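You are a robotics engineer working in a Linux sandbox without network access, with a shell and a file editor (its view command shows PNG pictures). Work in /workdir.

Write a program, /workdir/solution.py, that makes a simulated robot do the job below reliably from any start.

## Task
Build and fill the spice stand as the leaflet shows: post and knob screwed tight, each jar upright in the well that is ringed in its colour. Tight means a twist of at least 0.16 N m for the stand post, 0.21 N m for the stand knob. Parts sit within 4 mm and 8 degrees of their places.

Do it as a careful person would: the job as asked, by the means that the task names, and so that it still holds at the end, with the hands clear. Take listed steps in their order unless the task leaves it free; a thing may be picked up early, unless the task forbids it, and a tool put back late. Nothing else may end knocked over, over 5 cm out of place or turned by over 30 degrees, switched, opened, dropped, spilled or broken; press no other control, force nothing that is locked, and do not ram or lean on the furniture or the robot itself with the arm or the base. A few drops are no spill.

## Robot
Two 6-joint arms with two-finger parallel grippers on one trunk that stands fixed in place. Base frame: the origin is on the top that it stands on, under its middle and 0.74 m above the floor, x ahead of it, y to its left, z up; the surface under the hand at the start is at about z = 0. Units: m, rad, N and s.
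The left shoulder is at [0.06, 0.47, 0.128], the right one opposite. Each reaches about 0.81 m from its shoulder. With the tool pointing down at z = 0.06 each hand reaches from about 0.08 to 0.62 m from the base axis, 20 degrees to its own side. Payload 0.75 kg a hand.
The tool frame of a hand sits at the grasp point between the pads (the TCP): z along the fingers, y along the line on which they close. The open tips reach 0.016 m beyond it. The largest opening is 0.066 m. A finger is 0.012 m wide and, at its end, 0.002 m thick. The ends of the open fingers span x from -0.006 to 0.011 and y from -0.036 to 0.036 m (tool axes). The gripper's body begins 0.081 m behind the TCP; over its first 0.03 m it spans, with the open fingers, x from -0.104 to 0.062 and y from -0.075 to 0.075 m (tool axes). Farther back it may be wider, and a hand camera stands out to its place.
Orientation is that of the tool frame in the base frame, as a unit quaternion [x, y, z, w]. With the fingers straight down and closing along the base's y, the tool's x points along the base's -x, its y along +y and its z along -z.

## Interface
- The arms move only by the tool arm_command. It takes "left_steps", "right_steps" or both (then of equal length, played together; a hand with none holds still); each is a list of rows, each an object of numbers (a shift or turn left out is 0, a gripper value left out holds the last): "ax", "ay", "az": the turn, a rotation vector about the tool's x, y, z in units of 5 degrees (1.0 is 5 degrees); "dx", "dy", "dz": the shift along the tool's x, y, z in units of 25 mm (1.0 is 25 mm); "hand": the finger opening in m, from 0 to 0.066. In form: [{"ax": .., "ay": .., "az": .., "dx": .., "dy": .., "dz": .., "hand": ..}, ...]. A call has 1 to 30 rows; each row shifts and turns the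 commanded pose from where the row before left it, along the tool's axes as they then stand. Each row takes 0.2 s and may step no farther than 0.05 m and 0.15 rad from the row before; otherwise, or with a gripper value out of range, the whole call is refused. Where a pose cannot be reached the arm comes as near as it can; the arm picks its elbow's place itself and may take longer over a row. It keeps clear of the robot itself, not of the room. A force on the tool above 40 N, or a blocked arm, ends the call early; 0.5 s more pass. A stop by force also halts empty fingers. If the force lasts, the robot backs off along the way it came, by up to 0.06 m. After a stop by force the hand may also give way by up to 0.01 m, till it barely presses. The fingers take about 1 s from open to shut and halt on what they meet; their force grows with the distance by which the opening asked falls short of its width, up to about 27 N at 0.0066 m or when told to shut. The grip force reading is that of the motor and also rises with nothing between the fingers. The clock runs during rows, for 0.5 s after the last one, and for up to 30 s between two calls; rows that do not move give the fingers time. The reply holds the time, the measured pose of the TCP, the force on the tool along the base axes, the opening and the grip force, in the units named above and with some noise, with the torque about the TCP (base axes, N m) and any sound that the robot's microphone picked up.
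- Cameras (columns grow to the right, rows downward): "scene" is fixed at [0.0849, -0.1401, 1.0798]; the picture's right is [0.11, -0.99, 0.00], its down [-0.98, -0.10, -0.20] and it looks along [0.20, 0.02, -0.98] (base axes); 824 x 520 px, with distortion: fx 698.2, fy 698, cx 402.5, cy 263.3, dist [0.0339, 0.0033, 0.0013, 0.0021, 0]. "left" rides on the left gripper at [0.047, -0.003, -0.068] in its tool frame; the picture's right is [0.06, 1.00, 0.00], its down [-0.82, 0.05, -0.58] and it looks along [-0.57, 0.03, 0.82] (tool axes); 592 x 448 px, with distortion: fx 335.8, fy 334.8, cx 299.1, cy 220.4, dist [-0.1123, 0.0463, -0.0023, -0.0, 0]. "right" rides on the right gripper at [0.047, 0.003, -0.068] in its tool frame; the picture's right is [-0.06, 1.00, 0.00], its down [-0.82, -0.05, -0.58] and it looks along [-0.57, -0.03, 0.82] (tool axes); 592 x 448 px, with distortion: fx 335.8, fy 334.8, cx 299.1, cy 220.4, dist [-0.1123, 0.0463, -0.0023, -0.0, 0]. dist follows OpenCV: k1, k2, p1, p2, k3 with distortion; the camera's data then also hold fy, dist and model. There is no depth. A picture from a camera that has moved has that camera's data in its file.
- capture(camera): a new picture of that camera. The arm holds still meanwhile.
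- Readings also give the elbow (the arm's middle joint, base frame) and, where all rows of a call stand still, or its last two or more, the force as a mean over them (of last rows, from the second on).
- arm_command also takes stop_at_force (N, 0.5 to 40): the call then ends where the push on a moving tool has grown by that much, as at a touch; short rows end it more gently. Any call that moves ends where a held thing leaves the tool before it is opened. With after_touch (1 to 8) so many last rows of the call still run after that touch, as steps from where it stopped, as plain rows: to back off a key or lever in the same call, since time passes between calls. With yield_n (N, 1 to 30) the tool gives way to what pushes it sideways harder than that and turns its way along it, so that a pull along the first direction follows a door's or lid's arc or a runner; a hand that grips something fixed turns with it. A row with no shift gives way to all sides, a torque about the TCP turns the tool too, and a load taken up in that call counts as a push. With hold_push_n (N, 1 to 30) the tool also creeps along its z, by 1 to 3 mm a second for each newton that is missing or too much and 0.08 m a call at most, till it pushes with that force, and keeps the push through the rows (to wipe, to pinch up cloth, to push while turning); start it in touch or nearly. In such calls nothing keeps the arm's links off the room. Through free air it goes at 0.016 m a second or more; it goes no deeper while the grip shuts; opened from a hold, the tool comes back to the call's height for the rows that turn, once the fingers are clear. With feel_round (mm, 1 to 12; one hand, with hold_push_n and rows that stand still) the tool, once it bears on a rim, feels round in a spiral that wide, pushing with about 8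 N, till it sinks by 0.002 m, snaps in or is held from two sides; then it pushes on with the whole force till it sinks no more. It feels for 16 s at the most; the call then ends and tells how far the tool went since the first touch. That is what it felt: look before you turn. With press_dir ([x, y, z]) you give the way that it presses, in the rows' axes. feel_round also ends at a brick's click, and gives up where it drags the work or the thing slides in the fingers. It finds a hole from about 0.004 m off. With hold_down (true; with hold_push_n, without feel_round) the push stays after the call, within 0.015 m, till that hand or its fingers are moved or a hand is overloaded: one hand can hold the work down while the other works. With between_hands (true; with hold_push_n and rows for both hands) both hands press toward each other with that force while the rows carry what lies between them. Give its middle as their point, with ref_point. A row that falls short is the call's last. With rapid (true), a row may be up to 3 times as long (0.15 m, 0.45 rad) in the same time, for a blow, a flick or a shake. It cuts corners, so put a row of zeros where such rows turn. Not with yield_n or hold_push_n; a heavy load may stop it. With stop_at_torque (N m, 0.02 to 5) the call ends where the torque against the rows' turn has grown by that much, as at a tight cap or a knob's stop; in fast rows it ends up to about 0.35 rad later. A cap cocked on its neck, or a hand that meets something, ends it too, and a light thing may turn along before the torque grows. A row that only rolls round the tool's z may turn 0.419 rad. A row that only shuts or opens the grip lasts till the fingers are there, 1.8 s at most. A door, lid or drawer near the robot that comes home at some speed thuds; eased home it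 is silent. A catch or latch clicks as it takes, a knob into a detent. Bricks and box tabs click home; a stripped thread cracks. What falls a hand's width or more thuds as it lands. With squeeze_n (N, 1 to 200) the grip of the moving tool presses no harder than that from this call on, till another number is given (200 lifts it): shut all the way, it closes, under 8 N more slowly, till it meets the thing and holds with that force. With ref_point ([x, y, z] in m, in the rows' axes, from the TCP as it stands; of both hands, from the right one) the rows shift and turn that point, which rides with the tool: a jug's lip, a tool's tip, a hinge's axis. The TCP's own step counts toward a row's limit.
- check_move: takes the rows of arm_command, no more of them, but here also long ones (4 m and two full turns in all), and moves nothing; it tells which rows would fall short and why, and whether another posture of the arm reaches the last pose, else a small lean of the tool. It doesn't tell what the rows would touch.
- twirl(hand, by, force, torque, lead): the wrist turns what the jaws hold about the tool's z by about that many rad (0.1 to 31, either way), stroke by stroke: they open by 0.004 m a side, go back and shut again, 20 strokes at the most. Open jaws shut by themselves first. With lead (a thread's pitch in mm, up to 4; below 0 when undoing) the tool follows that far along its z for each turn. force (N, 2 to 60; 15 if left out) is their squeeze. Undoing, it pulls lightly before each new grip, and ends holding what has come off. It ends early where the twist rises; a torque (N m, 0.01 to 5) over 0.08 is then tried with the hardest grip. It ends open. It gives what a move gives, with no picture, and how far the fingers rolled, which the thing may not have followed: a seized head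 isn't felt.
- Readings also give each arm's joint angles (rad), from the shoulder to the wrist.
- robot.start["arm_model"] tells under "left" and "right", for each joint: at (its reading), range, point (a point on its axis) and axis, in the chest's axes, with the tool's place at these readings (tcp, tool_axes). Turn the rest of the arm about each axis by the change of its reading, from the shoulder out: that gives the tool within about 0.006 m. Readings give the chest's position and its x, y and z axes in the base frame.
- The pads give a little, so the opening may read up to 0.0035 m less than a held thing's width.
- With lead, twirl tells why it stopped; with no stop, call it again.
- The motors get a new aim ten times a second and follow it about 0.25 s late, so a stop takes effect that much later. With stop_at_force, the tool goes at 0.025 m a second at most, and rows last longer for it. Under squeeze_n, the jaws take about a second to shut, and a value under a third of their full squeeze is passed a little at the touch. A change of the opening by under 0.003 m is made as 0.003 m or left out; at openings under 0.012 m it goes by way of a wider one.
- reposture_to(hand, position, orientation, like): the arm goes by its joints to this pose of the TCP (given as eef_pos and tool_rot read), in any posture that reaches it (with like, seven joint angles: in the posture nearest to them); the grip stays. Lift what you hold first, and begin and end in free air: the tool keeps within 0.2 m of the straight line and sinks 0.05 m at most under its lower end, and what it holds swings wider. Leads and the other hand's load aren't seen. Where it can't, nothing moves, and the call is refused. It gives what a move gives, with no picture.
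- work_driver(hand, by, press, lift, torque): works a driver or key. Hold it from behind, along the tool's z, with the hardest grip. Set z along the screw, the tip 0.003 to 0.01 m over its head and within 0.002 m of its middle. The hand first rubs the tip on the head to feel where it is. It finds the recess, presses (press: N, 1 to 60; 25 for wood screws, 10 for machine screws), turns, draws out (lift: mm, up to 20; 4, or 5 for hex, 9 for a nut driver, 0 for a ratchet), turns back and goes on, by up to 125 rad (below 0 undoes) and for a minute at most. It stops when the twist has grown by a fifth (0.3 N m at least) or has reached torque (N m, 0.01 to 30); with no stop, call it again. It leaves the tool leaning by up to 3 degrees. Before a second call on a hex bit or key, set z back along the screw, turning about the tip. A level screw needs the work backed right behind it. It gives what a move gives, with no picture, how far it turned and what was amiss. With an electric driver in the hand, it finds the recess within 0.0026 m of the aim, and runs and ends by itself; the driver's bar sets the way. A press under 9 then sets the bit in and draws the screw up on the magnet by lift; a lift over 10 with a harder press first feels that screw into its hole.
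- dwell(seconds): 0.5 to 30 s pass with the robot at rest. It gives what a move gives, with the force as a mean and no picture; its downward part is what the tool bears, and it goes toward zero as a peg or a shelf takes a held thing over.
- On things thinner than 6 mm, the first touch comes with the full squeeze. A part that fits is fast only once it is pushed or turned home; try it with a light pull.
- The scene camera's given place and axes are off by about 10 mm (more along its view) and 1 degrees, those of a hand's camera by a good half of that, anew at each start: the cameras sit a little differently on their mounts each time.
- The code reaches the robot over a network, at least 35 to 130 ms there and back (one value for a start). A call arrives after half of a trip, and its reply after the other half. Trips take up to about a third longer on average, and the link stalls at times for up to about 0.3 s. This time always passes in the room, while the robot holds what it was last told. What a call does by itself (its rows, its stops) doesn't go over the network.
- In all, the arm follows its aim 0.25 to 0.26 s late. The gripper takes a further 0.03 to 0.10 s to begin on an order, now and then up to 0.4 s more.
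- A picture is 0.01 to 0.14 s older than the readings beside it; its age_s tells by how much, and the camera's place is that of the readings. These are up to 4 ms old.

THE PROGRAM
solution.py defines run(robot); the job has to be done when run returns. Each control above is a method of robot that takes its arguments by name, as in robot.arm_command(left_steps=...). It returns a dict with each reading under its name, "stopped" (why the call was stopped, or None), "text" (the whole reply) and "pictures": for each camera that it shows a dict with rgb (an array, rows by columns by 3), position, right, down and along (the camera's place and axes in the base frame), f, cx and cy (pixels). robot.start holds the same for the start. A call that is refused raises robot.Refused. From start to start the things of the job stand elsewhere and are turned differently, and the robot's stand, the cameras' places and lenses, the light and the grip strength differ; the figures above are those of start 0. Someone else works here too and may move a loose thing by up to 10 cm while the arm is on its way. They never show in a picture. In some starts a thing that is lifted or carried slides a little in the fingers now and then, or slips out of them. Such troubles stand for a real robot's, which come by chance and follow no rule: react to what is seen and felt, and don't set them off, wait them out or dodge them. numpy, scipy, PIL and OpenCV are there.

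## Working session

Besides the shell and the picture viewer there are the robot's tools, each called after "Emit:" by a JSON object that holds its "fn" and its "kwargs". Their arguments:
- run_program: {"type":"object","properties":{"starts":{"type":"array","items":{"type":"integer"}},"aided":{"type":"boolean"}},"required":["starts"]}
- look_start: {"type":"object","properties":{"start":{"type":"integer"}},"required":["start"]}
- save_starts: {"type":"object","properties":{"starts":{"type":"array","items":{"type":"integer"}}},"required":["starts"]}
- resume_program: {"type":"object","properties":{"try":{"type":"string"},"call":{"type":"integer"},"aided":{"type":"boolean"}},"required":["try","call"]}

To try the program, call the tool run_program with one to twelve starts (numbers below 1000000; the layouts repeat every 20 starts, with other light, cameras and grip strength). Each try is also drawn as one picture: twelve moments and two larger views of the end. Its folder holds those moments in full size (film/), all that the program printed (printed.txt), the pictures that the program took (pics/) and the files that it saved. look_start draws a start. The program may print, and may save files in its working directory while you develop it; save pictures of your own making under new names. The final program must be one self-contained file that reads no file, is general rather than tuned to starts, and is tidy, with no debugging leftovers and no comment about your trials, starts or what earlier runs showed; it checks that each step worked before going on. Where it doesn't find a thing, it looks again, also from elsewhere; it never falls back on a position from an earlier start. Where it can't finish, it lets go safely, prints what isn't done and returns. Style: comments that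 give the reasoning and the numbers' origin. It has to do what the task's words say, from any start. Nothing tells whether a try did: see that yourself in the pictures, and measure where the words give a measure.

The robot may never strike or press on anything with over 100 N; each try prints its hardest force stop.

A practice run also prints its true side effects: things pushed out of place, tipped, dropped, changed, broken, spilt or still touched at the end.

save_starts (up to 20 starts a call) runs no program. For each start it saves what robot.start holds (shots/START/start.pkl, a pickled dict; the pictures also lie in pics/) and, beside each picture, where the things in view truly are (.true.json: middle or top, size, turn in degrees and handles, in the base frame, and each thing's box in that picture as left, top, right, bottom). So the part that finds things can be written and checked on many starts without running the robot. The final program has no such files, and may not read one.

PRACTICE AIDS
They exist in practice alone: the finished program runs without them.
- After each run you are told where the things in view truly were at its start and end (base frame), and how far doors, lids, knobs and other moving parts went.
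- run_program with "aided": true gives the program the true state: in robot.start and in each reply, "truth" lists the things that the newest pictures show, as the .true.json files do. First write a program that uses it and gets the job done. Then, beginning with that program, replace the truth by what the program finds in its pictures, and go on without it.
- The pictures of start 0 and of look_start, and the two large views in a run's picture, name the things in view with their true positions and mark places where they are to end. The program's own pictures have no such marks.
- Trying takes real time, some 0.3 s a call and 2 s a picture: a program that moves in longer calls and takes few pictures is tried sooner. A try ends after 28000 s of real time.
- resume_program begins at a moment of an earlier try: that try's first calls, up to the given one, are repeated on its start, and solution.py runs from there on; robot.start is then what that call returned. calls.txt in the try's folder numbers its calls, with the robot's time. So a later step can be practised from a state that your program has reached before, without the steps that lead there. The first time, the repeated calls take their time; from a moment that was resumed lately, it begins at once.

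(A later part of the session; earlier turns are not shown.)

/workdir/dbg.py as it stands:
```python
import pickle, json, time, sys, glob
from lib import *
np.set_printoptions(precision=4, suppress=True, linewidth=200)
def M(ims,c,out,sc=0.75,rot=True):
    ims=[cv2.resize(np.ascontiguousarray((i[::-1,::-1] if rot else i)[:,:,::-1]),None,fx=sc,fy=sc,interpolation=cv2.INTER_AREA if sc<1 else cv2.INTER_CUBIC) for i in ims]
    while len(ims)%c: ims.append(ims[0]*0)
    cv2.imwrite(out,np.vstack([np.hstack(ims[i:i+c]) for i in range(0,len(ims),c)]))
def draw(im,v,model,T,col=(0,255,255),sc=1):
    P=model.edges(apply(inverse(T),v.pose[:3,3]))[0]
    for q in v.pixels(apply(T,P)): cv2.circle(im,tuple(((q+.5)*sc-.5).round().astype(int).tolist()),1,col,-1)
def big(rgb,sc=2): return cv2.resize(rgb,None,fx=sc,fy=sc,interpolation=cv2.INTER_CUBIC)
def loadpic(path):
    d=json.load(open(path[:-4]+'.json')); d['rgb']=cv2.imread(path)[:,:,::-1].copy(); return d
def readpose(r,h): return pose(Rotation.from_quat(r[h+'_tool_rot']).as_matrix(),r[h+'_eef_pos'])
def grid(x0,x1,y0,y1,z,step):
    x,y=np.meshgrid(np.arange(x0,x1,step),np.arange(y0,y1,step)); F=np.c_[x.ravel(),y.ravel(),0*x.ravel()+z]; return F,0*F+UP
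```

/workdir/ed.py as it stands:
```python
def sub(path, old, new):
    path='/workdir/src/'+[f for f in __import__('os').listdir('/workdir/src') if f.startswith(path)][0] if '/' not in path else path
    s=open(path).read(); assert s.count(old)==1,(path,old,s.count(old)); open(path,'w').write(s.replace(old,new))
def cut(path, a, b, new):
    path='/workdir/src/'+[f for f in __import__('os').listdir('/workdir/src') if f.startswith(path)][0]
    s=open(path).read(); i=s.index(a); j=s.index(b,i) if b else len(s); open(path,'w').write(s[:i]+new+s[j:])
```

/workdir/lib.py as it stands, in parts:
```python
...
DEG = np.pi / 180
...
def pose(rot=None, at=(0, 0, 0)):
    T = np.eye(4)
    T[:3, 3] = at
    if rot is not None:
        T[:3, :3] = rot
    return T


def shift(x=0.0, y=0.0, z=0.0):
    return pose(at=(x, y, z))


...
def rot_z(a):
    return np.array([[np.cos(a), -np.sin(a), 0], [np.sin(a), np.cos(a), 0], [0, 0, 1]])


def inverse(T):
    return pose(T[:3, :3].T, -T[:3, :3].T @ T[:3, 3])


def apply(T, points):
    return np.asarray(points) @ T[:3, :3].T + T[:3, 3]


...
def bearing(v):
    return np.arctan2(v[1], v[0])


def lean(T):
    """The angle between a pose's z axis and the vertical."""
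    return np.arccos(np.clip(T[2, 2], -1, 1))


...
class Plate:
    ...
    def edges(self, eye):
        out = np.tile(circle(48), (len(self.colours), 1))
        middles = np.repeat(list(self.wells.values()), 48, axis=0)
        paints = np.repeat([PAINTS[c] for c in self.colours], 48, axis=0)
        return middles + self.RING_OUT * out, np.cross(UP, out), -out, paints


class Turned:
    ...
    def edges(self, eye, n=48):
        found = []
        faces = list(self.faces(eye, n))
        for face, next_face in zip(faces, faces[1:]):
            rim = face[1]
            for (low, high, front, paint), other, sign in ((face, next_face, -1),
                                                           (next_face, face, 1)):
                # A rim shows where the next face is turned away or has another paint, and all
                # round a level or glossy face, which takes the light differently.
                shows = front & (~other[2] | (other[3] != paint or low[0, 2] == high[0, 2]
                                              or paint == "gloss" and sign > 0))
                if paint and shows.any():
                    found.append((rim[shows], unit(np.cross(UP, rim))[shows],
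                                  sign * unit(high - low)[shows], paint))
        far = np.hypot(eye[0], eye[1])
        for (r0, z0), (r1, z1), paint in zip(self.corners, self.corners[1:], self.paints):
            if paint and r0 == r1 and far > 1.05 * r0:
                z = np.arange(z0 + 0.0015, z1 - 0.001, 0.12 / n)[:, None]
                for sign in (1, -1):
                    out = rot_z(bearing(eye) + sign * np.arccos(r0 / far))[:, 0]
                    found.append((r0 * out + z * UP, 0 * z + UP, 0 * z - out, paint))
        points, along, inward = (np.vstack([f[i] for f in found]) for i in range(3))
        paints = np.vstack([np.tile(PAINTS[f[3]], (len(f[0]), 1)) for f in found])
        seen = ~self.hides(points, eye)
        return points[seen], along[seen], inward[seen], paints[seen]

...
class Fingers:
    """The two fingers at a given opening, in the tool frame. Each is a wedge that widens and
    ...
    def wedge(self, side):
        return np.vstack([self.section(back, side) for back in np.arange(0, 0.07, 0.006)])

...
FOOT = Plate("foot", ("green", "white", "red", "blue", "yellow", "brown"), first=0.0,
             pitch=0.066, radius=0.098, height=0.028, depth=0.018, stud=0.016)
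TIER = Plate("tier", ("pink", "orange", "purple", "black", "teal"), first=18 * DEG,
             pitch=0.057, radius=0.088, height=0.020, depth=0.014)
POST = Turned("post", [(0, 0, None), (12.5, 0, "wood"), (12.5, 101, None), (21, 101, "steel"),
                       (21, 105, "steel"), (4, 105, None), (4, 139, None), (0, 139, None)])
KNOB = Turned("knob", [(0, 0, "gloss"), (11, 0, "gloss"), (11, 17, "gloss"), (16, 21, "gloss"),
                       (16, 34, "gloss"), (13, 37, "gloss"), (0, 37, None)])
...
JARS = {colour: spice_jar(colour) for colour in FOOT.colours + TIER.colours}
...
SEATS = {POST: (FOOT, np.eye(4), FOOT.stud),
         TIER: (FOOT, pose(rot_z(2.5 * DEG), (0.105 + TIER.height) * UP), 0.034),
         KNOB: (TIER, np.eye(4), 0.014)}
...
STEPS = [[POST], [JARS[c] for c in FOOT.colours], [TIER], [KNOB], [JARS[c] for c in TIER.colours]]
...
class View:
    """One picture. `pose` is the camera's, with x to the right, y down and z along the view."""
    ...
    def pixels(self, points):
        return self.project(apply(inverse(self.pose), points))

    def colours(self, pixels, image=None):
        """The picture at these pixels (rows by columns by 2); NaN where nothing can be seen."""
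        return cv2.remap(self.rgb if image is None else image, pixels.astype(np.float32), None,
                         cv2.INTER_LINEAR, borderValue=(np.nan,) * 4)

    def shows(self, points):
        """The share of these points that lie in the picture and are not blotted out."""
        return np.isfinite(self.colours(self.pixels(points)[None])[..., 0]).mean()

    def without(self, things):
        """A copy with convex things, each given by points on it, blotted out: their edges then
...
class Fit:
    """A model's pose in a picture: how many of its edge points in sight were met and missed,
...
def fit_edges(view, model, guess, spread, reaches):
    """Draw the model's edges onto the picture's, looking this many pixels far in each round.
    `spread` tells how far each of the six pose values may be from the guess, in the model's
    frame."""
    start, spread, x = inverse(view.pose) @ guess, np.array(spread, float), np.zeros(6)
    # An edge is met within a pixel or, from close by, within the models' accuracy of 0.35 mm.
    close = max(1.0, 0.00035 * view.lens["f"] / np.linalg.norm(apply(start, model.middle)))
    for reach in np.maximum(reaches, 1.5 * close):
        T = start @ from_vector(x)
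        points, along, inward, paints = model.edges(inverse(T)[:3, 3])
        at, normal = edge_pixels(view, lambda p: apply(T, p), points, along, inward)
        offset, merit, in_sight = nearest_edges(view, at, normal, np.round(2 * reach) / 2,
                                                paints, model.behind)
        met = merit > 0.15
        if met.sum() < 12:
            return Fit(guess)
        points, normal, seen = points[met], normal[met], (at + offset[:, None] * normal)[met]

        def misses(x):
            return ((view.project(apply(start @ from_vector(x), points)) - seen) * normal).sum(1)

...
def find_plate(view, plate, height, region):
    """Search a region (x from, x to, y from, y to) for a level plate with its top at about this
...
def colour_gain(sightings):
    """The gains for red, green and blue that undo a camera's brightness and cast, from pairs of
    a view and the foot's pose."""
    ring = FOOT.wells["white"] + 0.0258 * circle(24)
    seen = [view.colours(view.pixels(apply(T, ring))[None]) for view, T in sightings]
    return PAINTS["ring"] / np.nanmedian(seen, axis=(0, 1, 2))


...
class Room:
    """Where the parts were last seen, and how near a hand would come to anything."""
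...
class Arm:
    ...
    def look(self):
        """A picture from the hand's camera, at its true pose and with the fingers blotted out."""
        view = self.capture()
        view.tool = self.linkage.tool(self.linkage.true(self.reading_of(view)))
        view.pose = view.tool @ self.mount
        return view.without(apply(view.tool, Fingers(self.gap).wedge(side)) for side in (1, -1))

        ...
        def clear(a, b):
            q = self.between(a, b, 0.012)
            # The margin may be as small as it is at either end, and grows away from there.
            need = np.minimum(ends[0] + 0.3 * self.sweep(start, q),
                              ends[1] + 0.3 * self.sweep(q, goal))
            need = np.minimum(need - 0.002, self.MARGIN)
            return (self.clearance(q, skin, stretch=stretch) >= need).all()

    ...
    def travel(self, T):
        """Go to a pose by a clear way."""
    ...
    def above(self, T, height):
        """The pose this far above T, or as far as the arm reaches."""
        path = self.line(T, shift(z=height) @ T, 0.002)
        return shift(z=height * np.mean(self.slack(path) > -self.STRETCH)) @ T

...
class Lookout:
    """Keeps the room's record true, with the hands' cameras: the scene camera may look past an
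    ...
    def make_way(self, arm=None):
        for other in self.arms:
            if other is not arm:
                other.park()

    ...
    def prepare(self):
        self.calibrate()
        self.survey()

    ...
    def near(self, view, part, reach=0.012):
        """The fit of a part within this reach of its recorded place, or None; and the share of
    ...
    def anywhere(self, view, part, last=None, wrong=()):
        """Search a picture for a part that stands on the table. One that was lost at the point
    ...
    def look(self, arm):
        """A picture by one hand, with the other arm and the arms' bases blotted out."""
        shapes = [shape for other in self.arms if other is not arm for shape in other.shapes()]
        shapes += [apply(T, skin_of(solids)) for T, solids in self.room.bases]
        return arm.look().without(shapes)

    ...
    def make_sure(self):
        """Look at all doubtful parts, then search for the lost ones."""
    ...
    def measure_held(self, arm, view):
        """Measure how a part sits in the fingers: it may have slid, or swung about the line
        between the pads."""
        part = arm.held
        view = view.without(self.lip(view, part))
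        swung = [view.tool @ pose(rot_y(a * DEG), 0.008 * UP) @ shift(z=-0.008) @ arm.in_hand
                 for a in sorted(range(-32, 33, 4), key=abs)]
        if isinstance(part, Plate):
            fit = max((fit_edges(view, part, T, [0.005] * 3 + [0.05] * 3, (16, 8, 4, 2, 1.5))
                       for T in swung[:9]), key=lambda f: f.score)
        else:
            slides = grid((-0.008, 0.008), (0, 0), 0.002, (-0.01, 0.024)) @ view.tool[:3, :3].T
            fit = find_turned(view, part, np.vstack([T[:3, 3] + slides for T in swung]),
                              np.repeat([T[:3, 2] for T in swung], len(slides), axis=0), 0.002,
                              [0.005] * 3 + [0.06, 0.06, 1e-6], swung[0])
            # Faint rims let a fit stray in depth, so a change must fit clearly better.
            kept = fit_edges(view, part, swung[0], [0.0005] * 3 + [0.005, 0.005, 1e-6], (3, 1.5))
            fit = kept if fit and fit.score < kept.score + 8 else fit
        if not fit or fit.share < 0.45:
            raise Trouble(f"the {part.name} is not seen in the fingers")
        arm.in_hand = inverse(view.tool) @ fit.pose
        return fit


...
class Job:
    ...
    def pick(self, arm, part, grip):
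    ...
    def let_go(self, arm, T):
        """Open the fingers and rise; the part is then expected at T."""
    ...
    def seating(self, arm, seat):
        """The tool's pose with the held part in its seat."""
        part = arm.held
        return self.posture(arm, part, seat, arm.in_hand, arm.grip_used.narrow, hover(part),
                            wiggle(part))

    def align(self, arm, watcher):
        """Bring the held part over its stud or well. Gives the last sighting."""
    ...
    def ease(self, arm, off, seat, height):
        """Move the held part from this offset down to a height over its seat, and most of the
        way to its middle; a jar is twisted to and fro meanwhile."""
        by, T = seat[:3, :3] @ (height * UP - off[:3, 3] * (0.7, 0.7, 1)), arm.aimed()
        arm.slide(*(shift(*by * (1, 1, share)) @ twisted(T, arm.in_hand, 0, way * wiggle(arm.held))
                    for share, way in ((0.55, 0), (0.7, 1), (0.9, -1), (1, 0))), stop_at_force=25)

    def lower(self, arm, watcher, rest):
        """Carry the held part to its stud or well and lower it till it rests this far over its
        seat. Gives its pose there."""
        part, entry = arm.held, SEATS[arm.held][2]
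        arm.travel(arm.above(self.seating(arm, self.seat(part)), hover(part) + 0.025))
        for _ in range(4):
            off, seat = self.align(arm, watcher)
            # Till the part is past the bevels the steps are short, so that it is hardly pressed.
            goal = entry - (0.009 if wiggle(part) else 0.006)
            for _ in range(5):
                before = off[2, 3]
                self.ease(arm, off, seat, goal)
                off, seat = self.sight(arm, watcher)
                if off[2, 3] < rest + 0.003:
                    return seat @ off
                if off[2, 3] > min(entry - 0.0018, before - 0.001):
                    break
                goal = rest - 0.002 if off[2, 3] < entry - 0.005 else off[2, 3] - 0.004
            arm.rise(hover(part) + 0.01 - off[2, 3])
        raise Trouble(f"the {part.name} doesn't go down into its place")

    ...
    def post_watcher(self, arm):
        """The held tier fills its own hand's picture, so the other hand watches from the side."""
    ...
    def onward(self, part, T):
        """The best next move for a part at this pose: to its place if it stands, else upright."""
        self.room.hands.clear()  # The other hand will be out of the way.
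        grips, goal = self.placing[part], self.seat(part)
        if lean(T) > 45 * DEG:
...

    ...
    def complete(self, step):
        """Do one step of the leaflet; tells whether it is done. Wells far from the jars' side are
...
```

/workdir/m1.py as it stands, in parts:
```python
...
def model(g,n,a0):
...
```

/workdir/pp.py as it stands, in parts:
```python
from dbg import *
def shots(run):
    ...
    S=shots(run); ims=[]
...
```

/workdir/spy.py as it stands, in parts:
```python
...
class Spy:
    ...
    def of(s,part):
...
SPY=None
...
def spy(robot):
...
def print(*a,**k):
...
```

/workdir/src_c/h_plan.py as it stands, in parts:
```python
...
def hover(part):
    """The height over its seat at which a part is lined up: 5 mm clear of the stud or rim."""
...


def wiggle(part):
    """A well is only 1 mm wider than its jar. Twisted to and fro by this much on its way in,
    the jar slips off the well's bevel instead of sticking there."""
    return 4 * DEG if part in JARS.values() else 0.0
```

View /workdir/v_a.png

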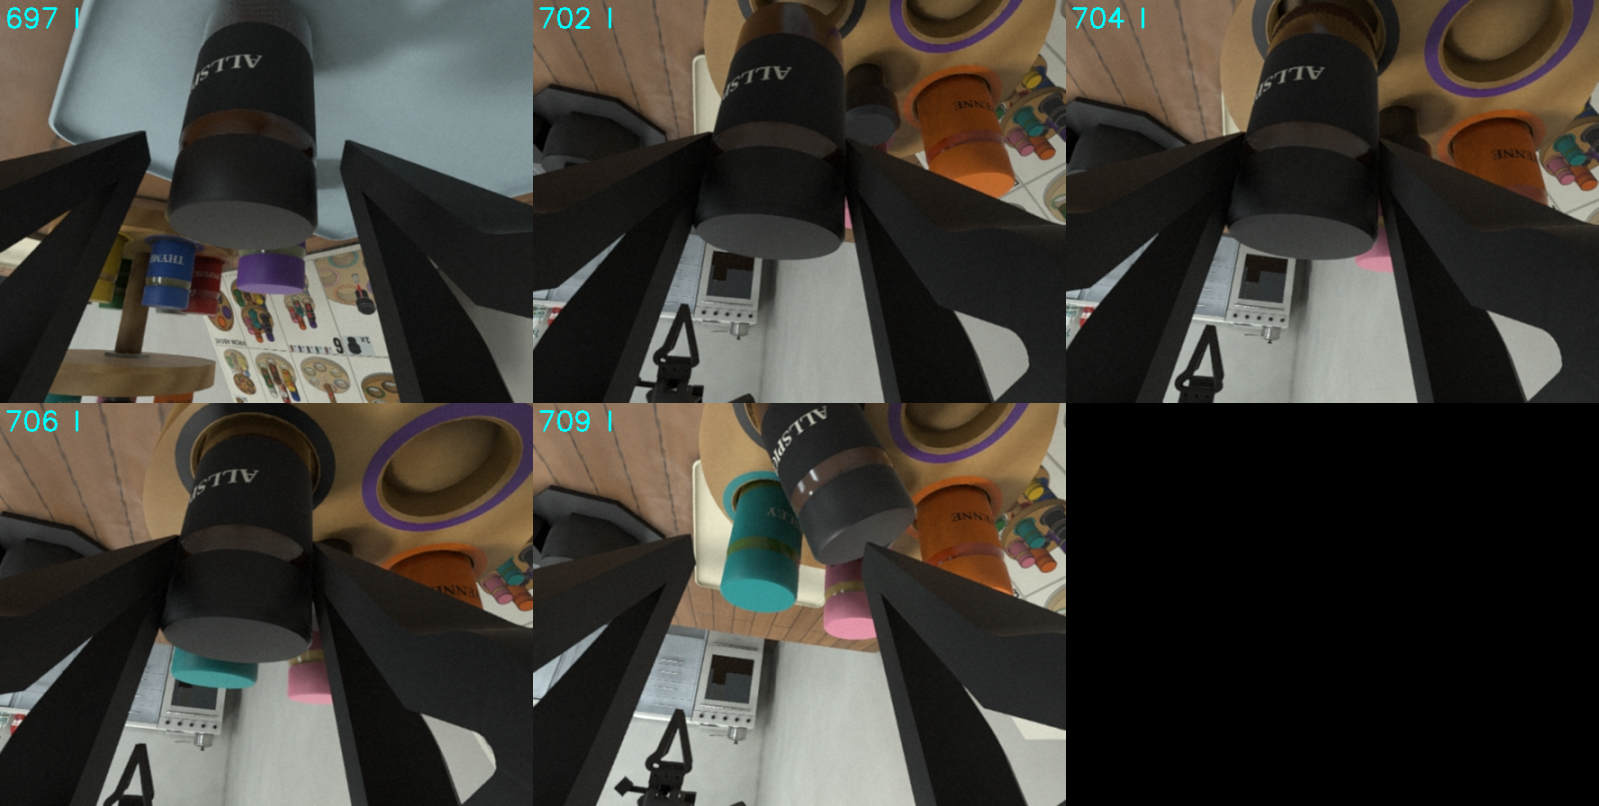

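```bash
cd /workdir && cat > t49.py <<'E'
from pp import *
run='029_start208'; S=shots(run)
first=[n for n in S][:12]
best=None
for n in first:
    p=loadpic(S[n][1]); 
    if 'left' not in S[n][1]: continue
    v=View(p); f=find_plate(v,FOOT,0.028,(0.15,0.5,-0.3,0.1))
    if f.hits>150: g=colour_gain([(v,f.pose)]); best=f; break
print(best.pose[:3,3],g)
ims=[]
for n in (702,704,706,709,720,722):
    p=loadpic(S[n][1]); v=View(p,g)
    t=max((fit_edges(v,TIER,shift(x,y,z)@best.pose@shift(z=0.125),[0.005,0.005,0.005,0.03,0.03,0.05],(16,8,4,2,1.5)) for z in (-0.01,0,0.01) for x in np.arange(-.03,.031,.01) for y in np.arange(-.03,.031,.01)),key=lambda f:f.hits)
    cam=inverse(t.pose)@v.pose
    seat=t.pose@SEATS[JARS['black']][1]
    j=max((fit_edges(v,JARS['black'],seat@pose(Rotation.from_rotvec([a*DEG,b*DEG,0]).as_matrix(),(0,0,z)),[0.005]*3+[0.1,0.1,1e-6],(12,8,4,2,1.5)) for z in (0,0.008,0.02,0.045) for a in (-20,-10,0,10,20) for b in (-20,-10,0,10,20)),key=lambda f:f.score)
    o=inverse(seat)@j.pose
    print(n,t.hits,'read',v.pose[:3,3]*1000,'cam in tier',cam[:3,3]*1000,'jar',j.hits,round(j.share,2),o[:3,3]*1000,o[:3,2])
    im=big(p['rgb'],2); draw(im,v,TIER,t.pose,sc=2); draw(im,v,JARS['black'],j.pose,(255,0,0),sc=2); ims.append(np.clip(im*1.5,0,255).astype(np.uint8))
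M(ims[1:5],2,'v_a.png',0.7,False)
E
python3 t49.py
```

```text
[ 0.3287 -0.1129  0.0225] [0.8473 0.8352 0.8363]
702 71 read [256.3 -10.8 283.5] cam in tier [-108.7247  -59.8895  133.5619] jar 58 0.39 [ 2.9884 -3.6675 47.5035] [-0.0669  0.0469  0.9967]
704 84 read [260.4  -9.3 255.9] cam in tier [-109.8933  -55.7651  105.0235] jar 135 0.91 [-0.0342 -0.0204 18.9804] [-0.0021  0.0062  1.    ]
706 85 read [260.4  -9.5 238. ] cam in tier [-109.2799  -56.0505   87.5596] jar 131 0.88 [-0.2997  0.088   1.0115] [0.0061 0.0053 1.    ]
709 77 read [260.5 -11.1 279.9] cam in tier [-108.0612  -56.1898  129.7325] jar 114 0.83 [-2.5029 -4.3759  7.7841] [0.0847 0.4619 0.8829]
720 123 read [203.4  93.  375. ] cam in tier [-216.0939 -110.3649  224.8599] jar 134 0.83 [-2.885  -4.4662  8.6934] [0.0757 0.4485 0.8906]
722 109 read [386.4 123.3 327.7] cam in tier [-233.5235   70.4466  177.5701] jar 129 0.79 [-3.6201 -2.8815  7.8891] [0.0855 0.4585 0.8846]
```

View /workdir/v_a.png

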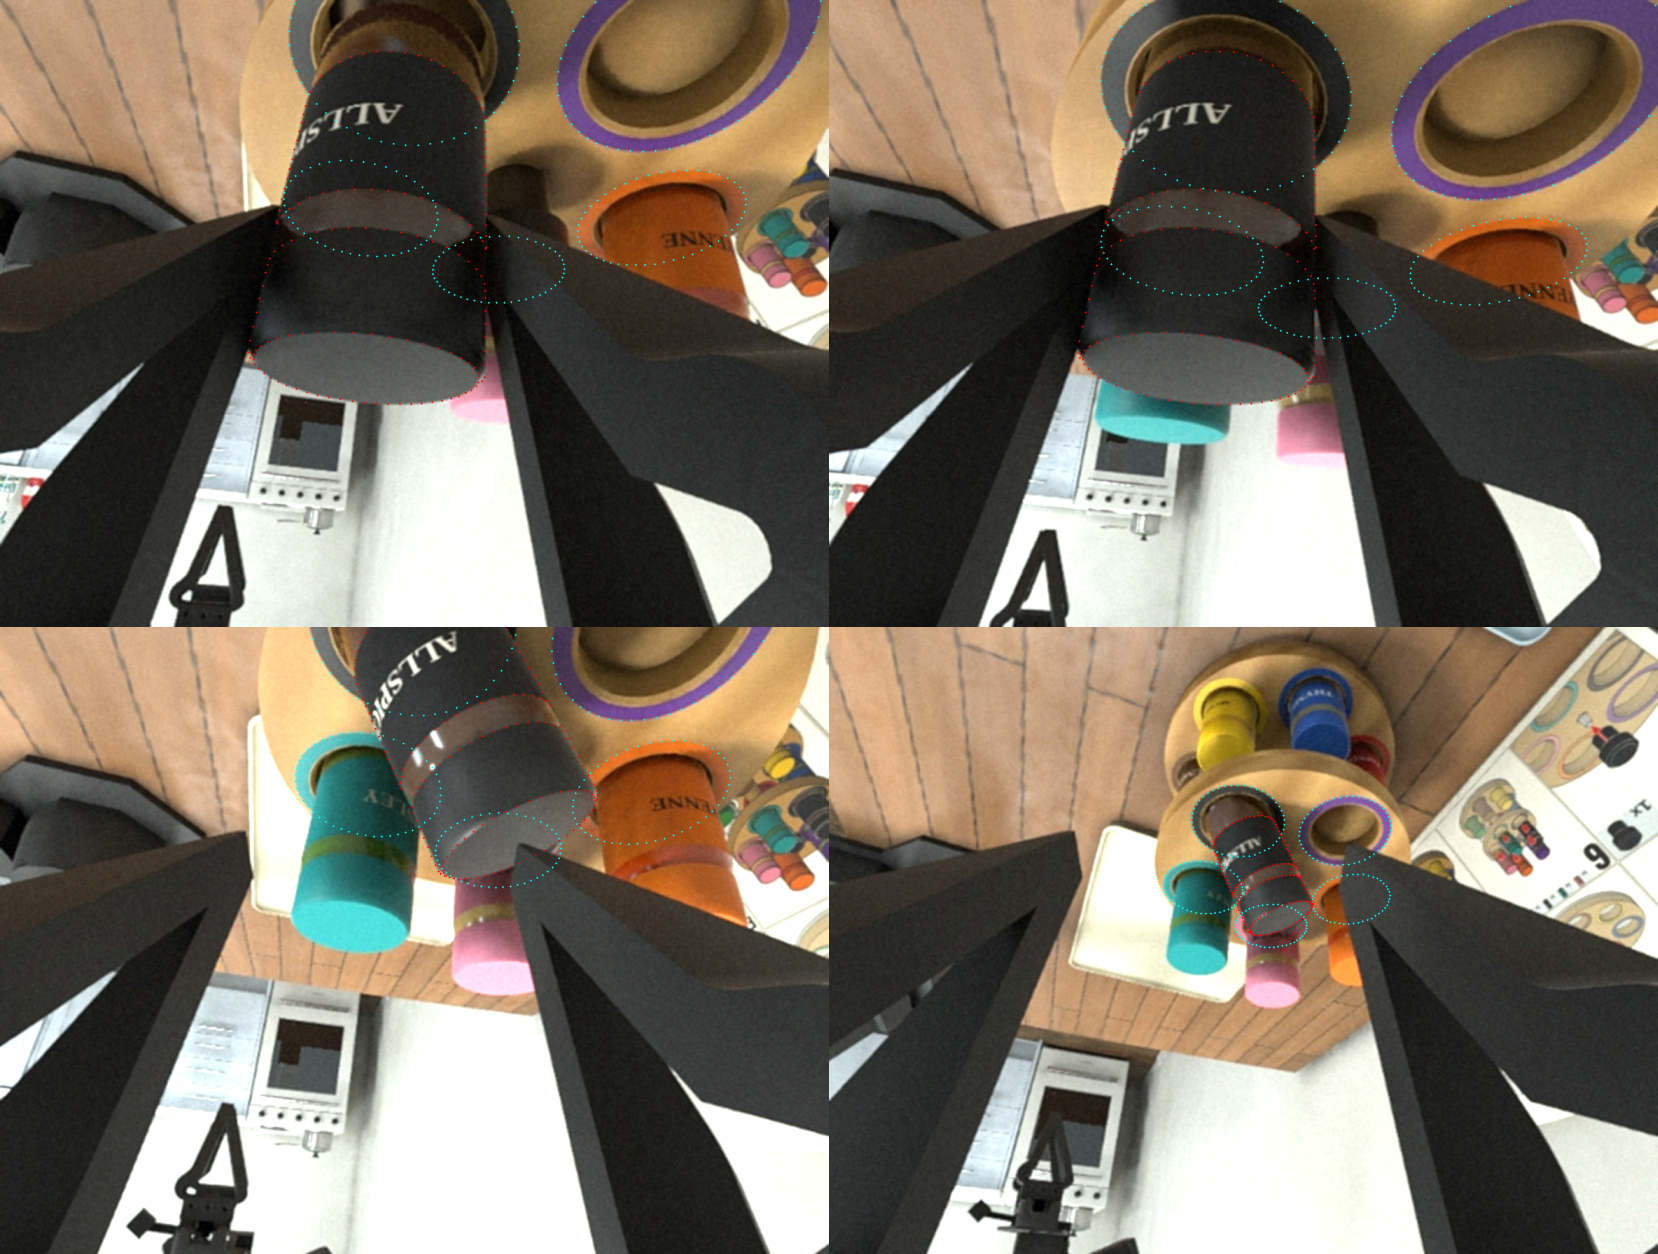

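```bash
cd /workdir && cat > t50.py <<'E'
from pp import *
import lib, traceback
run='029_start208'; S=shots(run)
G={}
for n in [n for n in S][:30]:
    side='left' if 'left' in S[n][1] else 'right'
    if side in G: continue
    v=View(loadpic(S[n][1])); f=find_plate(v,FOOT,0.028,(0.15,0.5,-0.3,0.1))
    if f.hits>150: G[side]=colour_gain([(v,f.pose)]); best=f if side=='left' else best
J=JARS['black']; ims=[]
for n in [n for n in S if int(sys.argv[1])<=n<=int(sys.argv[2])]:
    side='left' if 'left' in S[n][1] else 'right'
    p=loadpic(S[n][1]); v=View(p,G[side])
    v=v.without(apply(v.pose@inverse(pose(np.array([[.06 if side=='left' else -.06,1,0],[-.82,.05 if side=='left' else -.05,-.58],[-.57,.03 if side=='left' else -.03,.82]]).T,(0.047,-0.003 if side=='left' else .003,-0.068))),Fingers(0.052 if side=='left' else 0.06).wedge(s)) for s in (1,-1))
    t=max((fit_edges(v,TIER,shift(x,y,z)@best.pose@shift(z=0.125),[0.005,0.005,0.005,0.03,0.03,0.05],(16,8,4,2,1.5)) for z in (0,) for x in np.arange(-.04,.041,.01) for y in np.arange(-.04,.041,.01)),key=lambda f:f.hits)
    if t.hits<40: print(n,'no tier'); continue
    v.pose=pose(rot_z(bearing(best.pose[:,0])),(*best.pose[:2,3],0.153))@inverse(t.pose)@v.pose
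    room=Room(Job.SHOULDERS.values()); room.places[FOOT]=pose(rot_z(bearing(best.pose[:,0])),(*best.pose[:2,3],0.028))
    for part in [POST,TIER,KNOB]+list(JARS.values()):
        if part.name in('purple jar',): continue
        room.places[part]=room.places[SEATS[part][0]]@SEATS[part][1]; room.stand.add(part)
    L=Lookout(room,[]); seat=room.places[J]; room.stand.discard(J)
    t0=time.time(); nf,sh=L.near(v,J,0.016); t1=time.time()
    room.places.pop(J)
    try: f=L.anywhere(v,J,apply(seat,J.middle))
    except Exception as e: traceback.print_exc(limit=-3); f=None
    d=lambda f: f and (f.hits,round(f.share,2),((inverse(seat)@f.pose)[:3,3]*1000).round(),(inverse(seat)@f.pose)[:3,2].round(2))
    print(n,side,t.hits,'near',d(nf),round(sh,2),'anywhere',d(f),round(t1-t0,1),round(time.time()-t1,1),flush=True)
E
python3 t50.py 709 770
```

```text
Traceback (most recent call last):
  File "/workdir/t50.py", line 9, in <module>
    if f.hits>150: G[side]=colour_gain([(v,f.pose)]); best=f if side=='left' else best
                                                                                  ^^^^
NameError: name 'best' is not defined
```

```bash
cd /workdir && sed -i "s/; best=f if side=='left' else best/; best=f/" t50.py && python3 t50.py 709 770
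```

```text
709 left 76 near None 0.87 anywhere None 0.1 3.9
715 right 126 near None 1.0 anywhere (57, np.float64(0.74), array([-118.,  156., -133.]), array([ 0.25, -0.61,  0.75])) 0.1 5.2
717 right 127 near None 0.97 anywhere (80, np.float64(0.66), array([-577., -141., -105.]), array([-0.93, -0.13, -0.33])) 0.1 5.8
720 left 123 near None 1.0 anywhere (71, np.float64(0.64), array([157.,  75., -67.]), array([-0.85,  0.06,  0.52])) 0.1 4.9
722 left 108 near None 1.0 anywhere (50, np.float64(0.7), array([ 329., -161., -119.]), array([-0.96,  0.28,  0.04])) 0.1 5.2
725 right 109 near None 1.0 anywhere None 0.1 4.8
729 right 111 near None 1.0 anywhere (58, 0.98, array([ 43.,  87., -23.]), array([ 0.34,  0.54, -0.77])) 0.1 4.4
732 right 59 near None 0.0 anywhere (98, np.float64(0.86), array([-601., -154., -106.]), array([-0.92, -0.28, -0.26])) 0.0 1.6
734 right 111 near None 0.75 anywhere (83, np.float64(0.73), array([-13., -61., -93.]), array([0.2 , 0.58, 0.79])) 0.1 5.7
737 left 115 near None 0.4 anywhere None 0.1 3.4
739 left 115 near None 0.4 anywhere None 0.1 3.1
741 right 46 near None 1.0 anywhere (87, np.float64(0.71), array([-198.,  125., -109.]), array([-0.76,  0.58, -0.29])) 0.1 4.8
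744 no tier
746 no tier
750 no tier
752 no tier
757 no tier
759 no tier
763 no tier
765 no tier
769 left 98 near None 1.0 anywhere None 0.1 5.0
```

```bash
cd /workdir && cat x11.py; cat spy.py; cat ed.py; cat build.sh; cat sm.sh; ls runs | tail -15; sed -n 1,60p runs/031*/printed.txt | cut -c1-220 | head -70
```

```text
# repeated tier insertions with a deliberate bias
def run(robot):
    robot=spy(robot); job=Job(robot); STEPS[:]=[[POST]]
    try:
        job.lookout.prepare(); job.complete([POST]); rng=np.random.default_rng(1)
        sight=Job.sight; bias=np.zeros(3)
        def biased(self,arm,w):
            off,seat=sight(self,arm,w); off[:3,3]+=seat[:3,:3].T@bias; return off,seat
        Job.sight=biased
        for trial in range(20):
            job.room.stand.discard(TIER)
            job.lookout.make_sure()
            _,arm,grip=job.onward(TIER,job.places[TIER]); job.lookout.make_way(arm); w=job.post_watcher(arm)
            job.pick(arm,TIER,grip)
            if trial%2==0:
                a=(trial//2)*72*DEG; bias[:]=(0.001+0.0008*(trial>=10))*np.array([np.cos(a),np.sin(a),0])
            mode=('long','short')[trial%2]
            arm.travel(arm.above(job.seating(arm,job.seat(TIER)),hover(TIER)+0.025)) if trial==0 else None
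            off,seat=job.align(arm,w); rec=[]; goal=0.028
            for k in range(9):
                before=off[2,3]; o=off.copy()
                if mode=='short' and before<0.029: o[:2,3]=0
                job.ease(arm,o,seat,goal); off,seat=job.sight(arm,w)
                F=arm.reply[arm.side+'_contact_force']
                rec.append(f'({off[0,3]*1000:.1f},{off[1,3]*1000:.1f},{off[2,3]*1000:.0f}|{lean(off)/DEG:.0f}°|{F[2]:.0f}N)')
                if off[2,3]<0.003 or lean(off)>4*DEG or off[2,3]>min(0.0322,before-0.001): break
                goal=(-0.002 if mode=='long' else max(off[2,3]-0.007,-0.001)) if off[2,3]<0.029 else off[2,3]-0.004
            if off[2,3]>0.03:
                print('TRIAL',trial,mode,(bias*1000).round(1)[:2],*rec,'MISSED'); arm.rise(0.012); b=bias.copy(); bias[:]=0
                job.lower(arm,w,0.0); bias[:]=b
            job.let_go(arm,job.seat(TIER)); job.lookout.look(w)
            t=SPY.of(TIER); print('TRIAL',trial,mode,(bias*1000).round(1)[:2],*rec,'->',t['centre'][2],t['tilt'],t['yaw'])
    except Exception: traceback.print_exc(file=__import__('sys').stdout)
    print('END',SPY.n,SPY.t,SPY.shots,time.process_time())

import pickle, time, traceback
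np.set_printoptions(precision=4, suppress=True, linewidth=220)
class Spy:
    def __init__(s,robot): s.robot=robot; s.start=robot.start; s.Refused=robot.Refused; s.truth={}; s.note(robot.start); s.n=0; s.t=0; s.shots=0
    def note(s,r):
        for t in r.get('truth',[]): s.truth[t['name']]=t
    def __getattr__(s,n):
        def f(**k):
            r=getattr(s.robot,n)(**k); s.note(r); s.n+=1; s.shots+=n=='capture'; s.t=r.get('time_s',s.t)
            odd=[l for l in r.get('text','').split('\n') if not l.startswith(('stops so far','time_s','left_','right_','chest','left joints','right joints','head pan'))]
            if odd and n!='capture': print('    call',s.n,n,f't{s.t:.0f}',str(odd)[:400])
            return r
        return f
    def of(s,part):
        key=part.name.split()[0]
        c=[t for k,t in s.truth.items() if key in k.split() and 'tray' not in k and (k.endswith('jar') or k.endswith(key))]
        return c[0] if c else None
SPY=None
def err(part,T):
    t=SPY.of(part)
    if not t or T is None: return ''
    c=apply(T,{FOOT:(0,0,-0.006),TIER:(0,0,-0.01)}.get(part,(0,0,part.height/2)))
    return f"err {((c-t['centre'])*1000).round().astype(int)} tilt {lean(T)/DEG:.1f}/{t['tilt']}"+(f" yaw {bearing(T[:,0])/DEG:.1f}/{t['yaw']}" if isinstance(part,Plate) else '')
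def nm(a):
    if isinstance(a,Arm): return a.side
    if hasattr(a,'name'): return a.name
    if isinstance(a,Grip): return f'tilt{-np.arctan2(a.in_hand[0,2],-a.in_hand[2,2])/DEG:.0f}'
    if isinstance(a,np.ndarray) and a.shape==(4,4): return str(a[:3,3].round(3))
    return ''
def trace(cls,name,after=None,head=True):
    f=getattr(cls,name)
    def g(self,*a,**k):
        if head: print(f'[{SPY.n} t{SPY.t:.0f} cpu{time.process_time():.0f}]',name,*[nm(x) for x in a],flush=True)
        r=f(self,*a,**k)
        if after: after(self,r,*a)
        return r
    setattr(cls,name,g)
def a_near(self,r,view,part,*a):
    f,sh=r; print(f'      {SPY.n} near',part.name,f'shown {sh:.2f}',*( (f.hits,f'{f.share:.2f}',err(part,f.pose)) if f else ('NONE',)))
def a_any(self,f,view,part,*a):
    if f or len(a)>1: print(f'      {SPY.n} anywhere',part.name,*( (f.hits,f'{f.share:.2f}',err(part,f.pose)) if f else ('NONE',)))
def a_held(self,r,arm,view):
    print(f'      {SPY.n} held',(arm.in_hand[:3,3]*1000).round(1),arm.in_hand[:3,2].round(3),r.hits,f'{r.share:.2f}','gap',arm.gap,err(arm.held,view.tool@arm.in_hand))
def a_sight(self,r,arm,w):
    o=r[0]; print(f'    {SPY.n} sight off',(r[1][:3,:3]@o[:3,3]*1000).round(1),f'{lean(o)/DEG:.1f} deg','F',arm.reply[arm.side+'_contact_force'])
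def a_seat(self,r,view,part):
    t=SPY.of(part); f=SPY.of(SEATS[part][0]); print('    SEATED',part.name,t and (t['centre'],t['tilt']),f and (f['centre'],f['yaw']))
def spy(robot):
    global SPY
    SPY=Spy(robot)
    import sys; sys.stdout=open('log.txt','w',buffering=1)
    look=Arm.look; DUMP=open('views.pkl','wb')
    def dump(v,room,arm=None):
        pickle.dump(dict(n=SPY.n,shot=SPY.shots,lens=v.lens,pose=v.pose,tool=getattr(v,'tool',None),side=arm and arm.side,gap=arm and arm.gap,gain=arm.gain,held=arm and arm.held and arm.held.name,in_hand=arm and arm.in_hand,
            places={p.name:T for p,T in room.places.items()},stand=[p.name for p in room.stand],truth=dict(SPY.truth),mask=np.packbits(np.isnan(v.rgb[...,0]))),DUMP); DUMP.flush(); return v
    Arm.look=lambda self: dump(look(self),self.room,self)
    for n in ('install','pick','lower','put_aside','relay','recover','tighten','free_hand','post_watcher','roll_out','make_room','detour','look_over','set_down_anyhow'):
        if hasattr(Job,n): trace(Job,n)
    for n in ('inspect','find','calibrate','survey'):
        if hasattr(Lookout,n): trace(Lookout,n)
    trace(Lookout,'near',a_near,False); trace(Lookout,'anywhere',a_any,False); trace(Lookout,'measure_held',a_held,False)
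    trace(Job,'sight',a_sight,False); trace(Job,'check_seat',a_seat,False)
    f=globals()['fit_linkages']
    def g(s,foot):
        t=time.process_time(); r=f(s,foot); print('   calib',[len(v) for v in s.values()],round(r[1],1),err(FOOT,r[0]),[(a.linkage.offsets/DEG).round(1) for a in s],round(time.process_time()-t,1)); return r
    globals()['fit_linkages']=g
    return SPY

def run(robot):
    robot=spy(robot)
    try: Job(robot).work()
    except Exception: traceback.print_exc(file=__import__('sys').stdout)
    print('END',SPY.n,SPY.t,SPY.shots,time.process_time())
_bm=best_move
def best_move(part,ways,end):
    m=_bm(part,ways,end)
    if 0: print('      plan',part.name,len(ways),end[:3,3].round(3),round(lean(end)/DEG),m.arm and (round(m[0]*1000),nm(m[1]),nm(m[2])))
    return m
_roll=Arm.roll
def roll(self,angle,*a,**k):
    r=_roll(self,angle,*a,**k); print(f'      {SPY.n} roll {angle:.2f} -> {self.reading[5]:.2f}',self.reply[self.side+'_ft_torque'][2],self.reply[self.side+'_contact_force'][2],self.gap,r or ''); return r
Arm.roll=roll

_print=print
def print(*a,**k):
    _print(*a,**k)
    if a and a[0]=="Trouble:" and not isinstance(a[1],Trouble): traceback.print_exc(file=__import__('sys').stdout)
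def sub(path, old, new):
    path='/workdir/src/'+[f for f in __import__('os').listdir('/workdir/src') if f.startswith(path)][0] if '/' not in path else path
    s=open(path).read(); assert s.count(old)==1,(path,old,s.count(old)); open(path,'w').write(s.replace(old,new))
def cut(path, a, b, new):
    path='/workdir/src/'+[f for f in __import__('os').listdir('/workdir/src') if f.startswith(path)][0]
    s=open(path).read(); i=s.index(a); j=s.index(b,i) if b else len(s); open(path,'w').write(s[:i]+new+s[j:])
#!/bin/bash
cd /workdir; cat src/*.py > lib.py; cat lib.py "$@" > solution.py; python3 -m py_compile solution.py
#!/bin/bash
# summary of a run: sm.sh 023 [lines]
for d in runs/$1_*; do echo "=== $d"; grep -E 'Trouble|DROP|FALLEN|Not in place|built|END|Traceback|Error|    call|\] find' $d/log.txt | grep -v -E 'the torque|torque against' | sed -e 's/; the commanded.*//' -e 's/ cpu[0-9]*//' | cut -c1-140 | uniq -c | sed -e 's/  */ /g' | head -${2:-14}; done
029_start200
029_start201
029_start202
029_start203
029_start204
029_start205
029_start206
029_start207
029_start208
029_start209
030_start202
030_start208
030_start209
031_start111
031_start202
```

```bash
cd /workdir && grep -h TRIAL runs/031*/log.txt | cut -c1-220; tail -3 runs/031*/log.txt | cut -c1-200; python3 - <<'E'
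import cv2,glob
print(sorted(glob.glob('/workdir/runs/031_start111/*'))[:20])
E
```

```text
TRIAL 0 long [1. 0.] (0.1,0.7,27|0°|1N) (-0.5,0.4,0|0°|6N) -> 0.143 0 -84.0
TRIAL 1 short [1. 0.] (0.3,1.2,29|1°|0N) (0.1,0.6,20|0°|1N) (0.5,0.3,14|1°|0N) (-0.3,0.5,9|0°|0N) (-0.1,0.6,3|0°|1N) -> 0.143 0 -84.0
TRIAL 2 long [0.3 1. ] (0.1,0.7,28|1°|0N) (0.2,0.8,0|0°|7N) -> 0.143 0 -84.0
TRIAL 3 short [0.3 1. ] (-0.2,0.5,27|1°|-1N) (-0.4,0.9,22|0°|-1N) (-0.1,0.9,20|0°|5N) (-0.2,0.5,6|0°|-3N) (-0.1,0.4,2|0°|-0N) -> 0.143 0 -84.0
TRIAL 4 long [-0.8  0.6] (-0.0,-0.1,29|1°|1N) (0.1,-0.7,25|1°|0N) (-0.5,-0.2,1|1°|3N) -> 0.143 0 -84.0
TRIAL 5 short [-0.8  0.6] (-1.1,-0.1,30|0°|0N) (-0.7,-0.3,25|0°|0N) (-0.7,-0.2,20|1°|0N) (-0.2,-0.6,12|0°|0N) (-0.1,-1.1,2|0°|-0N) -> 0.143 0 -84.0
TRIAL 6 long [-0.8 -0.6] (0.3,-0.4,27|1°|1N) (1.1,-1.1,0|0°|6N) -> 0.143 0 -84.0
TRIAL 7 short [-0.8 -0.6] (0.1,-0.1,32|0°|0N) (-0.0,-0.1,30|0°|0N) (0.3,-0.1,26|0°|0N) (0.2,-0.3,20|0°|4N) (0.4,0.1,12|3°|2N) (0.1,-0.0,6|3°|2N) (0.2,-0.1,1|3°|9N) -> 0.143 0 -83.0
TRIAL 8 long [ 0.3 -1. ] (-0.0,0.2,29|0°|0N) (0.2,-0.1,25|1°|0N) (0.3,-0.5,3|2°|1N) (0.4,-0.3,1|3°|12N) -> 0.143 0 -85.0
TRIAL 9 short [ 0.3 -1. ] (0.3,-0.6,28|0°|1N) (0.4,-0.4,22|0°|0N) (0.4,-0.5,21|1°|4N) (0.5,-0.8,21|1°|5N) -> 0.163 1 -84.0
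TRIAL 10 long [ 1.8 -0. ] (0.1,1.0,29|1°|-0N) (0.1,0.9,27|1°|-1N) (0.6,0.8,1|3°|4N) -> 0.143 0 -85.0
TRIAL 11 short [ 1.8 -0. ] (-0.1,0.5,28|0°|0N) (-0.3,0.7,23|0°|0N) (-0.1,0.8,20|1°|5N) (1.2,1.8,20|4°|12N) -> 0.143 0 -84.0
TRIAL 0 long [1. 0.] (-0.4,0.0,28|0°|1N) (0.1,-0.2,1|1°|6N) -> 0.143 0 -84.0
TRIAL 1 short [1. 0.] (-0.2,-0.1,30|0°|-0N) (0.3,-0.2,26|0°|0N) (0.1,-0.1,20|0°|7N) (0.3,-0.2,14|2°|2N) (0.4,-0.2,7|2°|1N) (0.5,-0.0,1|2°|3N) -> 0.143 0 -84.0
TRIAL 2 long [0.3 1. ] (0.2,0.3,28|1°|-2N) (0.2,0.1,2|1°|1N) -> 0.143 0 -84.0
TRIAL 3 short [0.3 1. ] (-0.2,0.4,28|1°|1N) (-0.4,0.4,22|1°|1N) (0.0,0.6,20|1°|3N) (0.2,0.8,13|1°|1N) (-0.2,0.6,4|1°|0N) (-0.3,0.8,0|1°|7N) -> 0.143 0 -84.0
TRIAL 4 long [-0.8  0.6] (-0.4,0.0,29|0°|2N) (-0.0,-0.2,25|0°|2N) (-0.4,-0.6,1|2°|13N) -> 0.143 0 -84.0
TRIAL 5 short [-0.8  0.6] (-1.0,-0.8,27|0°|0N) (-1.1,-0.8,20|0°|-0N) (-0.7,-1.0,14|0°|-0N) (-0.9,-0.9,9|1°|0N) (-0.5,-0.7,1|1°|6N) -> 0.143 0 -84.0
TRIAL 6 long [-0.8 -0.6] (1.0,-0.1,29|0°|1N) (0.4,-0.2,26|0°|-0N) (3.0,-2.1,21|12°|24N) -> 0.163 1 -84.0
['/workdir/runs/031_start111/calls.txt', '/workdir/runs/031_start111/film', '/workdir/runs/031_start111/film.png', '/workdir/runs/031_start111/log.txt', '/workdir/runs/031_start111/pics', '/workdir/runs/031_start111/printed.txt', '/workdir/runs/031_start111/solution.py', '/workdir/runs/031_start111/views.pkl']tail: option used in invalid context -- 3
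```

```bash
cd /workdir && cat > /tmp/p1.py <<'E'
import sys; sys.path.insert(0,'/workdir')
from ed import *
# 1. no empty stacks
sub('b_','''                if paint and shows.any():
''','''                if paint:
''')
sub('c_','''        points, along, inward, paints = model.edges(inverse(T)[:3, 3])
''','''        points, along, inward, paints = model.edges(inverse(T)[:3, 3])
        if len(points) < 12:  # A jar seen from straight below shows no paint.
            return Fit(guess)
''')
sub('c_','''        return np.isfinite(self.colours(self.pixels(points)[None])[..., 0]).mean()
''','''        if not len(points):
            return 0.0
        return np.isfinite(self.colours(self.pixels(points)[None])[..., 0]).mean()
''')
# 2. ledges
sub('i_','''        part, entry = arm.held, SEATS[arm.held][2]
        arm.travel(arm.above(self.seating(arm, self.seat(part)), hover(part) + 0.025))
        for _ in range(4):
            off, seat = self.align(arm, watcher)
            # Till the part is past the bevels the steps are short, so that it is hardly pressed.
            goal = entry - (0.009 if wiggle(part) else 0.006)
            for _ in range(5):
                before = off[2, 3]
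                self.ease(arm, off, seat, goal)
                off, seat = self.sight(arm, watcher)
                if off[2, 3] < rest + 0.003:
                    return seat @ off
                if off[2, 3] > min(entry - 0.0018, before - 0.001):
                    break
                goal = rest - 0.002 if off[2, 3] < entry - 0.005 else off[2, 3] - 0.004
''','''        part = arm.held
        arm.travel(arm.above(self.seating(arm, self.seat(part)), hover(part) + 0.025))
        for _ in range(5):
            off, seat = self.align(arm, watcher)
            for _ in range(7):
                goal, at_least = step_down(part, off[2, 3], rest)
                self.ease(arm, off, seat, goal)
                off, seat = self.sight(arm, watcher)
                if off[2, 3] < rest + 0.003:
                    return seat @ off
                if off[2, 3] > at_least:
                    break
''')
sub('i_','''way to its middle; a jar is twisted to and fro meanwhile."""''','''way to its middle, with its twist to and fro."""''')
cut('h_','def wiggle(part):',None,'''def wiggle(part):
    """A well is only 1 mm wider than its jar, and the tier's hole than its stud. Twisted to and
    fro by this much on its way down, a part slips off a ledge instead of sticking there."""
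    return {POST: 0.0, KNOB: 0.0, TIER: 3 * DEG}.get(part, 4 * DEG)


def step_down(part, height, rest):
    """From a height over its seat: the next one to aim a part at, and the one that it must get
    down to. Till it is past each ledge the steps are short, so that it is hardly pressed there.
    The tier meets a second ledge where the stud's thread ends."""
    for ledge in [SEATS[part][2]] + [TIER.height] * (part is TIER):
        if height > ledge - 0.0018:
            return ledge - (0.009 if part in JARS.values() else 0.006), ledge - 0.0018
        if height > ledge - 0.005:
            return height - 0.004, height - 0.001
    return rest - 0.002, height - 0.001


''')
E
python3 /tmp/p1.py
cat > x12.py <<'E'
# repeated tier insertions with a deliberate bias, by the program's own lower()
def run(robot):
    robot=spy(robot); job=Job(robot); STEPS[:]=[[POST]]
    try:
        job.lookout.prepare(); job.complete([POST]); rng=np.random.default_rng(1)
        sight=Job.sight; bias=np.zeros(3); rec=[]
        def biased(self,arm,w):
            off,seat=sight(self,arm,w); F=arm.reply[arm.side+'_contact_force']
            if off[2,3]<0.0365: rec.append(f'({off[0,3]*1000:.1f},{off[1,3]*1000:.1f},{off[2,3]*1000:.0f}|{lean(off)/DEG:.0f}°|{F[2]:.0f}N)')
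            else: rec.append('.')
            off[:3,3]+=seat[:3,:3].T@bias; return off,seat
        Job.sight=biased
        for trial in range(24):
            job.room.stand.discard(TIER)
            job.lookout.make_sure()
            _,arm,grip=job.onward(TIER,job.places[TIER]); job.lookout.make_way(arm); w=job.post_watcher(arm)
            job.pick(arm,TIER,grip)
            a=trial*75*DEG; bias[:]=(0.0008+0.0006*(trial>=12))*np.array([np.cos(a),np.sin(a),0]); rec.clear()
            try: job.lower(arm,w,0.0)
            except Trouble as e:
                print('TRIAL',trial,(bias*1000).round(1)[:2],*rec,'FAILED',e); bias[:]=0; job.lower(arm,w,0.0)
            job.let_go(arm,job.seat(TIER)); job.lookout.look(w)
            t=SPY.of(TIER); print('TRIAL',trial,(bias*1000).round(1)[:2],*rec,'->',t['centre'][2],t['tilt'],t['yaw'],round(bearing(job.seat(TIER)[:,0])/DEG,1))
    except Exception: traceback.print_exc(file=__import__('sys').stdout)
    print('END',SPY.n,SPY.t,SPY.shots,time.process_time())
E
./build.sh spy.py x12.py; tail -5 src/h_plan.py | cat -A | tail -4
```

```text
            return height - 0.004, height - 0.001$
    return rest - 0.002, height - 0.001$
$
$
```

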